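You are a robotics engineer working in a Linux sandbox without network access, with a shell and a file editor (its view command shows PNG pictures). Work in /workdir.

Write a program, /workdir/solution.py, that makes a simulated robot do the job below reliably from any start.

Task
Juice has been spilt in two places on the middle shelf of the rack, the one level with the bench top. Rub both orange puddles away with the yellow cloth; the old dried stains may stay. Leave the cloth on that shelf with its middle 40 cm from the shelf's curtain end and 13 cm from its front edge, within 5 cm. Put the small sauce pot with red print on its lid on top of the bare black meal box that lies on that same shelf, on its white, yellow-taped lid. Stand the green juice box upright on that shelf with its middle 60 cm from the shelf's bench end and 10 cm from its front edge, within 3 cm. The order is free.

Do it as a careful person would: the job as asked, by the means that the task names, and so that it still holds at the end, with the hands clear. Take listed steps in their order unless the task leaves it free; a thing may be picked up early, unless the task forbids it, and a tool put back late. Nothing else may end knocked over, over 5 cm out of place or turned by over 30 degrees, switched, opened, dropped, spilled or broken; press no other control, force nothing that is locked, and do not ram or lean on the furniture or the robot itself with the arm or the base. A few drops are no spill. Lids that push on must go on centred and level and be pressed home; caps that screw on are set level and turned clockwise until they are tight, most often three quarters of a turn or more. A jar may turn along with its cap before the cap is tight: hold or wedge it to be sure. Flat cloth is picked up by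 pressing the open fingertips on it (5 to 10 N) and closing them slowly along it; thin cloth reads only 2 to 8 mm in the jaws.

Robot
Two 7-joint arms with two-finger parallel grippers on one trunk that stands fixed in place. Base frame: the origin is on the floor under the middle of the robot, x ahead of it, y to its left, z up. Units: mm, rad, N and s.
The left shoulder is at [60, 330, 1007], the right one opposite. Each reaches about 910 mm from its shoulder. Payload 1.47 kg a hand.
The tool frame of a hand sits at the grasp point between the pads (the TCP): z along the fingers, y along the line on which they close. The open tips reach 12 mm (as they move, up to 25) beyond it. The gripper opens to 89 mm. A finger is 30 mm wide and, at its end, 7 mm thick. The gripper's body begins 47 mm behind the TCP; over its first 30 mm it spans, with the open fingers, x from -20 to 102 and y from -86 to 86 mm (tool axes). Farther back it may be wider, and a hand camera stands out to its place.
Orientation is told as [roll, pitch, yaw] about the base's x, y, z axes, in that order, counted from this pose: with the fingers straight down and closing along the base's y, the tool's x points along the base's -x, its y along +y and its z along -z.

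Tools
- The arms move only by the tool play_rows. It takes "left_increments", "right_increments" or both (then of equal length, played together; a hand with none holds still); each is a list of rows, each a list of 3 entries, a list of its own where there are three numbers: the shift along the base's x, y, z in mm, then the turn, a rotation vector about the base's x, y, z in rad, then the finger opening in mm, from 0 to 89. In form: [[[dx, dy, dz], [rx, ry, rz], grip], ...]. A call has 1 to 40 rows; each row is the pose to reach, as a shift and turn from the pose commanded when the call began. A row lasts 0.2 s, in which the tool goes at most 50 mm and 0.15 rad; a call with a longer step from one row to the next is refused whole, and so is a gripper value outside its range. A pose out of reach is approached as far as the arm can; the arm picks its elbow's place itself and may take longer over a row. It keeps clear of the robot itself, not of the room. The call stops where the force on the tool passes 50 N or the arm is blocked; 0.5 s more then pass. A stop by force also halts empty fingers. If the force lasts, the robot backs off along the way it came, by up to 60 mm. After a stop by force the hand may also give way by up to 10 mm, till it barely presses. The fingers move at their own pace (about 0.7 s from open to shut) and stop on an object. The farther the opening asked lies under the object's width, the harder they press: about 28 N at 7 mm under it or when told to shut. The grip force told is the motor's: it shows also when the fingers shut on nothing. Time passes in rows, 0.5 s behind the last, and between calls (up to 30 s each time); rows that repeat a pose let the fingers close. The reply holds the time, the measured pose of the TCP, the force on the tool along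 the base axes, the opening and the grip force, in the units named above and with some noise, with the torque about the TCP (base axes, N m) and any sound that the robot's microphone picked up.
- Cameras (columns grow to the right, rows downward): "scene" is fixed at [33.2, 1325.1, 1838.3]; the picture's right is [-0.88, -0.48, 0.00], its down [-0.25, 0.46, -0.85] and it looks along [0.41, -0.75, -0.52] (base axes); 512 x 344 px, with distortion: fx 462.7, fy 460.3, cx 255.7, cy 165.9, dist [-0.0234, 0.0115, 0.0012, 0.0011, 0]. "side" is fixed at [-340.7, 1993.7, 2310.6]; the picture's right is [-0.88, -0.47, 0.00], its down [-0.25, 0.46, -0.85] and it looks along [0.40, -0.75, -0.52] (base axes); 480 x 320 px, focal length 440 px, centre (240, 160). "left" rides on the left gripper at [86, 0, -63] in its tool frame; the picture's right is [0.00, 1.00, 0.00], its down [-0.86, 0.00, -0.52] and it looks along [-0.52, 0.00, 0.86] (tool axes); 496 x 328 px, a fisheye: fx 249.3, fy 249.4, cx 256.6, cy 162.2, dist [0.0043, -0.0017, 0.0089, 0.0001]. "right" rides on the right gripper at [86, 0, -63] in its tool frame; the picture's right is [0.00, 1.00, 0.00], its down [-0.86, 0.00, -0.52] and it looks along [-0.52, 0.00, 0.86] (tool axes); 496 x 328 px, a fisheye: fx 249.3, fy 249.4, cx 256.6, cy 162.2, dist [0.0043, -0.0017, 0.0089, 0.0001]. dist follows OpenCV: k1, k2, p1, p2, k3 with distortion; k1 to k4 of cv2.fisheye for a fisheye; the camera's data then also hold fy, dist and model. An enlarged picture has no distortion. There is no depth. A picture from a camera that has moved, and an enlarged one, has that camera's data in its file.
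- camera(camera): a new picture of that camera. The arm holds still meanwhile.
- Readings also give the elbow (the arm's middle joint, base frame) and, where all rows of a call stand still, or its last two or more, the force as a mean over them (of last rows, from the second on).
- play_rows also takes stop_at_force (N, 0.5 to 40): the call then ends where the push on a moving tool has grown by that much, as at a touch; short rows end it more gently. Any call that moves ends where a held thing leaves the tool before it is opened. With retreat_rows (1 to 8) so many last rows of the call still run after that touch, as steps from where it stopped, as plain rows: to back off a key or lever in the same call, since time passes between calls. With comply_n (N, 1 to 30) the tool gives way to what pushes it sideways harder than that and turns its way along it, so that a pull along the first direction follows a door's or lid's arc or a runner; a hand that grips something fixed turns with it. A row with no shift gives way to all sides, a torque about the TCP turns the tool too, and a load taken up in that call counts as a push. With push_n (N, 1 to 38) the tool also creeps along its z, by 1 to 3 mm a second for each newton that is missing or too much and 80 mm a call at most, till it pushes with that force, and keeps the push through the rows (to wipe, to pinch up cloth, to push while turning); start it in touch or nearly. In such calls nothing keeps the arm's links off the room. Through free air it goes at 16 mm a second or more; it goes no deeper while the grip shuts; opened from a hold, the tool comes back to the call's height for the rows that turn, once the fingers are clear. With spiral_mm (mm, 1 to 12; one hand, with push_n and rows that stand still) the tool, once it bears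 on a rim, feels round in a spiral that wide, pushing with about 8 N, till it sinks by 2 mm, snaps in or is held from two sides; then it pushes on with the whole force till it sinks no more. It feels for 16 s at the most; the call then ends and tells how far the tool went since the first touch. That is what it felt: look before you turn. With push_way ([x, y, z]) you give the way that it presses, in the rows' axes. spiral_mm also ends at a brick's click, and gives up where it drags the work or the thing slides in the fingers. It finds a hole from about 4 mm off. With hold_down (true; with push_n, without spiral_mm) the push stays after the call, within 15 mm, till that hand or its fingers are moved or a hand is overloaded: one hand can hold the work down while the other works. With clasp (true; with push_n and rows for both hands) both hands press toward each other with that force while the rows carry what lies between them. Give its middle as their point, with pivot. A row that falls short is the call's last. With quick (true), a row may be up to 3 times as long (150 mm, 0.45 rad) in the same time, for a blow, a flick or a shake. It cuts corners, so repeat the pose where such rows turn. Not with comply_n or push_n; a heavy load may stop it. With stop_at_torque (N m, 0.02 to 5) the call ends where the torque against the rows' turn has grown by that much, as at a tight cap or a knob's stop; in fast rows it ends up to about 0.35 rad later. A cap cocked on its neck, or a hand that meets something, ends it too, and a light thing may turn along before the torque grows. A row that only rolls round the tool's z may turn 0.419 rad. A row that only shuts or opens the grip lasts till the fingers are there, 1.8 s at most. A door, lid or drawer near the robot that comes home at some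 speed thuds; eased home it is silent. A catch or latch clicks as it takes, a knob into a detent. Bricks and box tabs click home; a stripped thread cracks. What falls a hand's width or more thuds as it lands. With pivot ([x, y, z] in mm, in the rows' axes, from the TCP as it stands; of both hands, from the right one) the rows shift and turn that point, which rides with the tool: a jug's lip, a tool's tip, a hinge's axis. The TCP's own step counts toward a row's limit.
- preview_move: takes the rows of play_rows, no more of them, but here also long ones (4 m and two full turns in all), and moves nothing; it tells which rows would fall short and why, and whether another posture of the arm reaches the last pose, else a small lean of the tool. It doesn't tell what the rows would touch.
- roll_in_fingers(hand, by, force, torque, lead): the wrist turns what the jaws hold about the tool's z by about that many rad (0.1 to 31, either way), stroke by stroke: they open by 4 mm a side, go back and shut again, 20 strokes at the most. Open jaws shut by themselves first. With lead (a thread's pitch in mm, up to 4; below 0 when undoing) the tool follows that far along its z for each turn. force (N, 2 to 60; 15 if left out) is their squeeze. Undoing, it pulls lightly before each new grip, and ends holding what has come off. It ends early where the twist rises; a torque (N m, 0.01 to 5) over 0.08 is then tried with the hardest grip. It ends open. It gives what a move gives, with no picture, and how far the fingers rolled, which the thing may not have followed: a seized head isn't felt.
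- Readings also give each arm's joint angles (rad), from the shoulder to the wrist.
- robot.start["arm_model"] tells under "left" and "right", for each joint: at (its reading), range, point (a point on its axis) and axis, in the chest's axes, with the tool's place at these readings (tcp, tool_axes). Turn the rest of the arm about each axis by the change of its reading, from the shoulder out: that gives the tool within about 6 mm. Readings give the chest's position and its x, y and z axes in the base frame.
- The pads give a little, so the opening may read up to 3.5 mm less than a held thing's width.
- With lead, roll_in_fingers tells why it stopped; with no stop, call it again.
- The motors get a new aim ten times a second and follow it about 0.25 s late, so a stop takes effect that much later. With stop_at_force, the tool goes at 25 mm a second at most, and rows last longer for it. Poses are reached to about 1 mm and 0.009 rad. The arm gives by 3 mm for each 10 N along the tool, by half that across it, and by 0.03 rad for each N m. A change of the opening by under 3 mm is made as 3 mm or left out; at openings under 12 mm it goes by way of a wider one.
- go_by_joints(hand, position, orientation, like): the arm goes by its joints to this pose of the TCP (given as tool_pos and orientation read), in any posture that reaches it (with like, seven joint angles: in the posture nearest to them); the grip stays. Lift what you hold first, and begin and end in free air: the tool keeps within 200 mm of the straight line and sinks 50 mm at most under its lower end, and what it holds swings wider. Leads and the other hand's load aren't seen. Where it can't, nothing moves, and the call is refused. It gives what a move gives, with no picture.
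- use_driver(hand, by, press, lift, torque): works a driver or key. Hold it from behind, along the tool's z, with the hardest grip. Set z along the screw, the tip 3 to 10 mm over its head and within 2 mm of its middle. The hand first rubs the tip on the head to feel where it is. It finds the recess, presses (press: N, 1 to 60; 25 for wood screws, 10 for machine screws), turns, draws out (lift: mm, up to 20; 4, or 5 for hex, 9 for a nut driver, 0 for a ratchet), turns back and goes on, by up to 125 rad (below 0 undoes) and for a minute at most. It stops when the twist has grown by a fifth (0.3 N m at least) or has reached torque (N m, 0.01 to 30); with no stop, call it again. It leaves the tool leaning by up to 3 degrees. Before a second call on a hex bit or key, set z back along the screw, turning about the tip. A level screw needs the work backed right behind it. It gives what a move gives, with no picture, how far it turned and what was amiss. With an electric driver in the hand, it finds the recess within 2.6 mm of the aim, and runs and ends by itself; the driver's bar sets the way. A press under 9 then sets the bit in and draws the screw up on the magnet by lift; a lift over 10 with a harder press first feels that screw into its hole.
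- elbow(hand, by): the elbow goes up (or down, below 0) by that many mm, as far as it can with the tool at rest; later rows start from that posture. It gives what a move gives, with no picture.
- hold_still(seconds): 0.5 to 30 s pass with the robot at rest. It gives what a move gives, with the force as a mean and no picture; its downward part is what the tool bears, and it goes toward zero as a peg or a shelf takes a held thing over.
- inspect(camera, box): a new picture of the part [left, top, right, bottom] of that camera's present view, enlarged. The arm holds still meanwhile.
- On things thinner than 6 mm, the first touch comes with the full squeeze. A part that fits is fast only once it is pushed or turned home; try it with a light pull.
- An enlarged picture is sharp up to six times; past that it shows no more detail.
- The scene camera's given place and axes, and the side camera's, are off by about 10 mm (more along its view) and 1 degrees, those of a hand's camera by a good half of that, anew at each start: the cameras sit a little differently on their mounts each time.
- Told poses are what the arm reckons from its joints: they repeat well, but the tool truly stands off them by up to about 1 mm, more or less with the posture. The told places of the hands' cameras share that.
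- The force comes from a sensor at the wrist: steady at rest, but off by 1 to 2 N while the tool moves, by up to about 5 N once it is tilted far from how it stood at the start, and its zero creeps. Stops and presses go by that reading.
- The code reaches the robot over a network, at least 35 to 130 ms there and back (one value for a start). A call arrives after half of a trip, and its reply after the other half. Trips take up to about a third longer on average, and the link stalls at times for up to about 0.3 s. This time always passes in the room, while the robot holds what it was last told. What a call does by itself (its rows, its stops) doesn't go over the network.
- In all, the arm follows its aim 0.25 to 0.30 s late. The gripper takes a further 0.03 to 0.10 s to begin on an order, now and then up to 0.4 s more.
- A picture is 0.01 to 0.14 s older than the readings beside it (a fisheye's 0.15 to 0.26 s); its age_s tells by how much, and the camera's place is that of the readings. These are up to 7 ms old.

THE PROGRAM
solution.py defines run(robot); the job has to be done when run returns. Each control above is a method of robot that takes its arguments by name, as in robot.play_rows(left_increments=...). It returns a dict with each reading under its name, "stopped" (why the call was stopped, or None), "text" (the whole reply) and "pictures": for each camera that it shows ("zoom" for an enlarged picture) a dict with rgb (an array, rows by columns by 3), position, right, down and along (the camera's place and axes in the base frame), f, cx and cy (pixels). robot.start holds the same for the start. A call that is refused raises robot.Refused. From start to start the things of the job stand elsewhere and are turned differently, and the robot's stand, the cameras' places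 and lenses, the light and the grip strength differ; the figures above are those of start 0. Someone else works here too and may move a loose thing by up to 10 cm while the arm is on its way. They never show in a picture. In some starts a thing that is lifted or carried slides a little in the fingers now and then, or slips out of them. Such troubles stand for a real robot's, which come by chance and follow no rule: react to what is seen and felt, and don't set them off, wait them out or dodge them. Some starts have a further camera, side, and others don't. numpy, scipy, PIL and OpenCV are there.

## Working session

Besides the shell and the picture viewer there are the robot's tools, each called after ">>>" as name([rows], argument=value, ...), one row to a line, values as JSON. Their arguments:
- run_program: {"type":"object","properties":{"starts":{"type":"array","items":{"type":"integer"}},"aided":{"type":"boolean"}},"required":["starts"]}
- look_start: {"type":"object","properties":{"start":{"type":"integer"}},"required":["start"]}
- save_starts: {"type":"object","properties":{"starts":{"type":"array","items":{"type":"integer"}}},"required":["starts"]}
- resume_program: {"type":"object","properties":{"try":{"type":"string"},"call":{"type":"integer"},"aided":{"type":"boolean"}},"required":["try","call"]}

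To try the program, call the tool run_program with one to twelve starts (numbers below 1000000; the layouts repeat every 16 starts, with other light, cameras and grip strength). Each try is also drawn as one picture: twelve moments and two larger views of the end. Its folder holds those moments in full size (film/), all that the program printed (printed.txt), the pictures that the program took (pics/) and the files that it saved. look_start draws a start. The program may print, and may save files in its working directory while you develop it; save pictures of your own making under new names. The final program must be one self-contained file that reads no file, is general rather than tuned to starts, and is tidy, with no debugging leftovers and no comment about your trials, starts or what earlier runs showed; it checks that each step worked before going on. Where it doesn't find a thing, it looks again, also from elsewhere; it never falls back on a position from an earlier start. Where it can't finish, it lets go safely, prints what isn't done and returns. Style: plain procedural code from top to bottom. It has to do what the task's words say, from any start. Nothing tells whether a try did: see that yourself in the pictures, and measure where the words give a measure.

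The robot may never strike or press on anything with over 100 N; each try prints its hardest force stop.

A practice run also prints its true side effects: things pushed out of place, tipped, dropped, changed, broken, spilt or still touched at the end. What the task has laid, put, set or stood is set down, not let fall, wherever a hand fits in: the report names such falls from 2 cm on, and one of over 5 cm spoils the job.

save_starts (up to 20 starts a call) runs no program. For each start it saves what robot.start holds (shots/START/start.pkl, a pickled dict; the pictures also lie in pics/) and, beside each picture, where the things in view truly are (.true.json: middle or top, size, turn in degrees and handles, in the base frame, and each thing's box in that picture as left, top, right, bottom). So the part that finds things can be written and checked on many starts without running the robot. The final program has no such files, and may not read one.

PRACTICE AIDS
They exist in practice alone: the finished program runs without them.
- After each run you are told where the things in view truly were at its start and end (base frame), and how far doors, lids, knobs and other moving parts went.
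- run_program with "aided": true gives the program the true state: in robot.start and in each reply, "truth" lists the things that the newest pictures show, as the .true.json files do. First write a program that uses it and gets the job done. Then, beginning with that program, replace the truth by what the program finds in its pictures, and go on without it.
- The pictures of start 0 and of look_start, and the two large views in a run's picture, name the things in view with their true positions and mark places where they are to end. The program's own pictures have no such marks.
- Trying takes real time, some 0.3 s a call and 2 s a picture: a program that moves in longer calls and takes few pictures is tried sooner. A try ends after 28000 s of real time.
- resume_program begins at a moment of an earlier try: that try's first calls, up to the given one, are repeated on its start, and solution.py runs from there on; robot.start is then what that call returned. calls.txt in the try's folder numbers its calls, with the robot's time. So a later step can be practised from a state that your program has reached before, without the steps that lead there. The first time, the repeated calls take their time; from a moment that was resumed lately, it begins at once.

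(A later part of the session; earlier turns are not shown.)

View /workdir/v/s146.png

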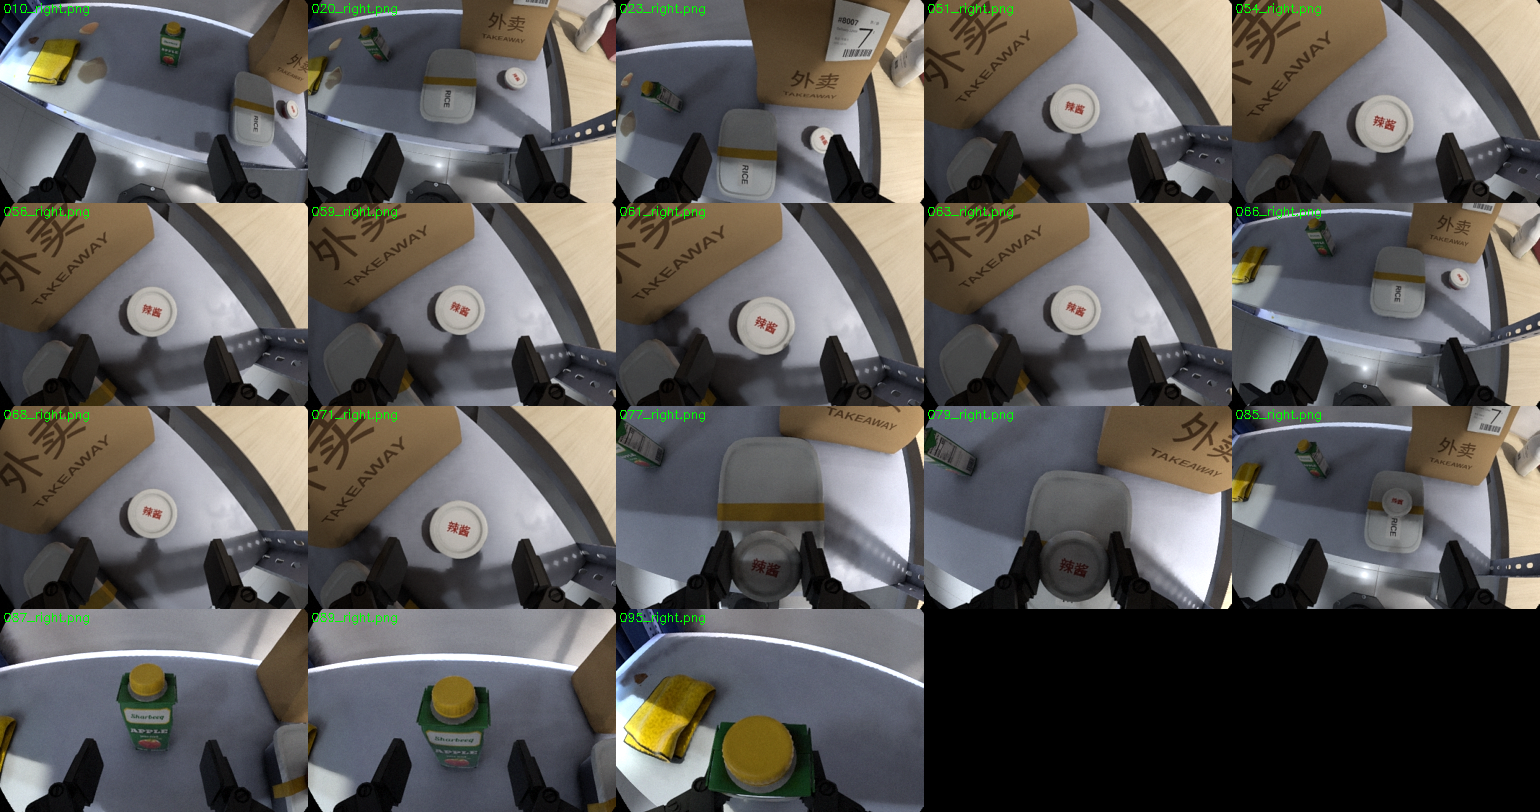

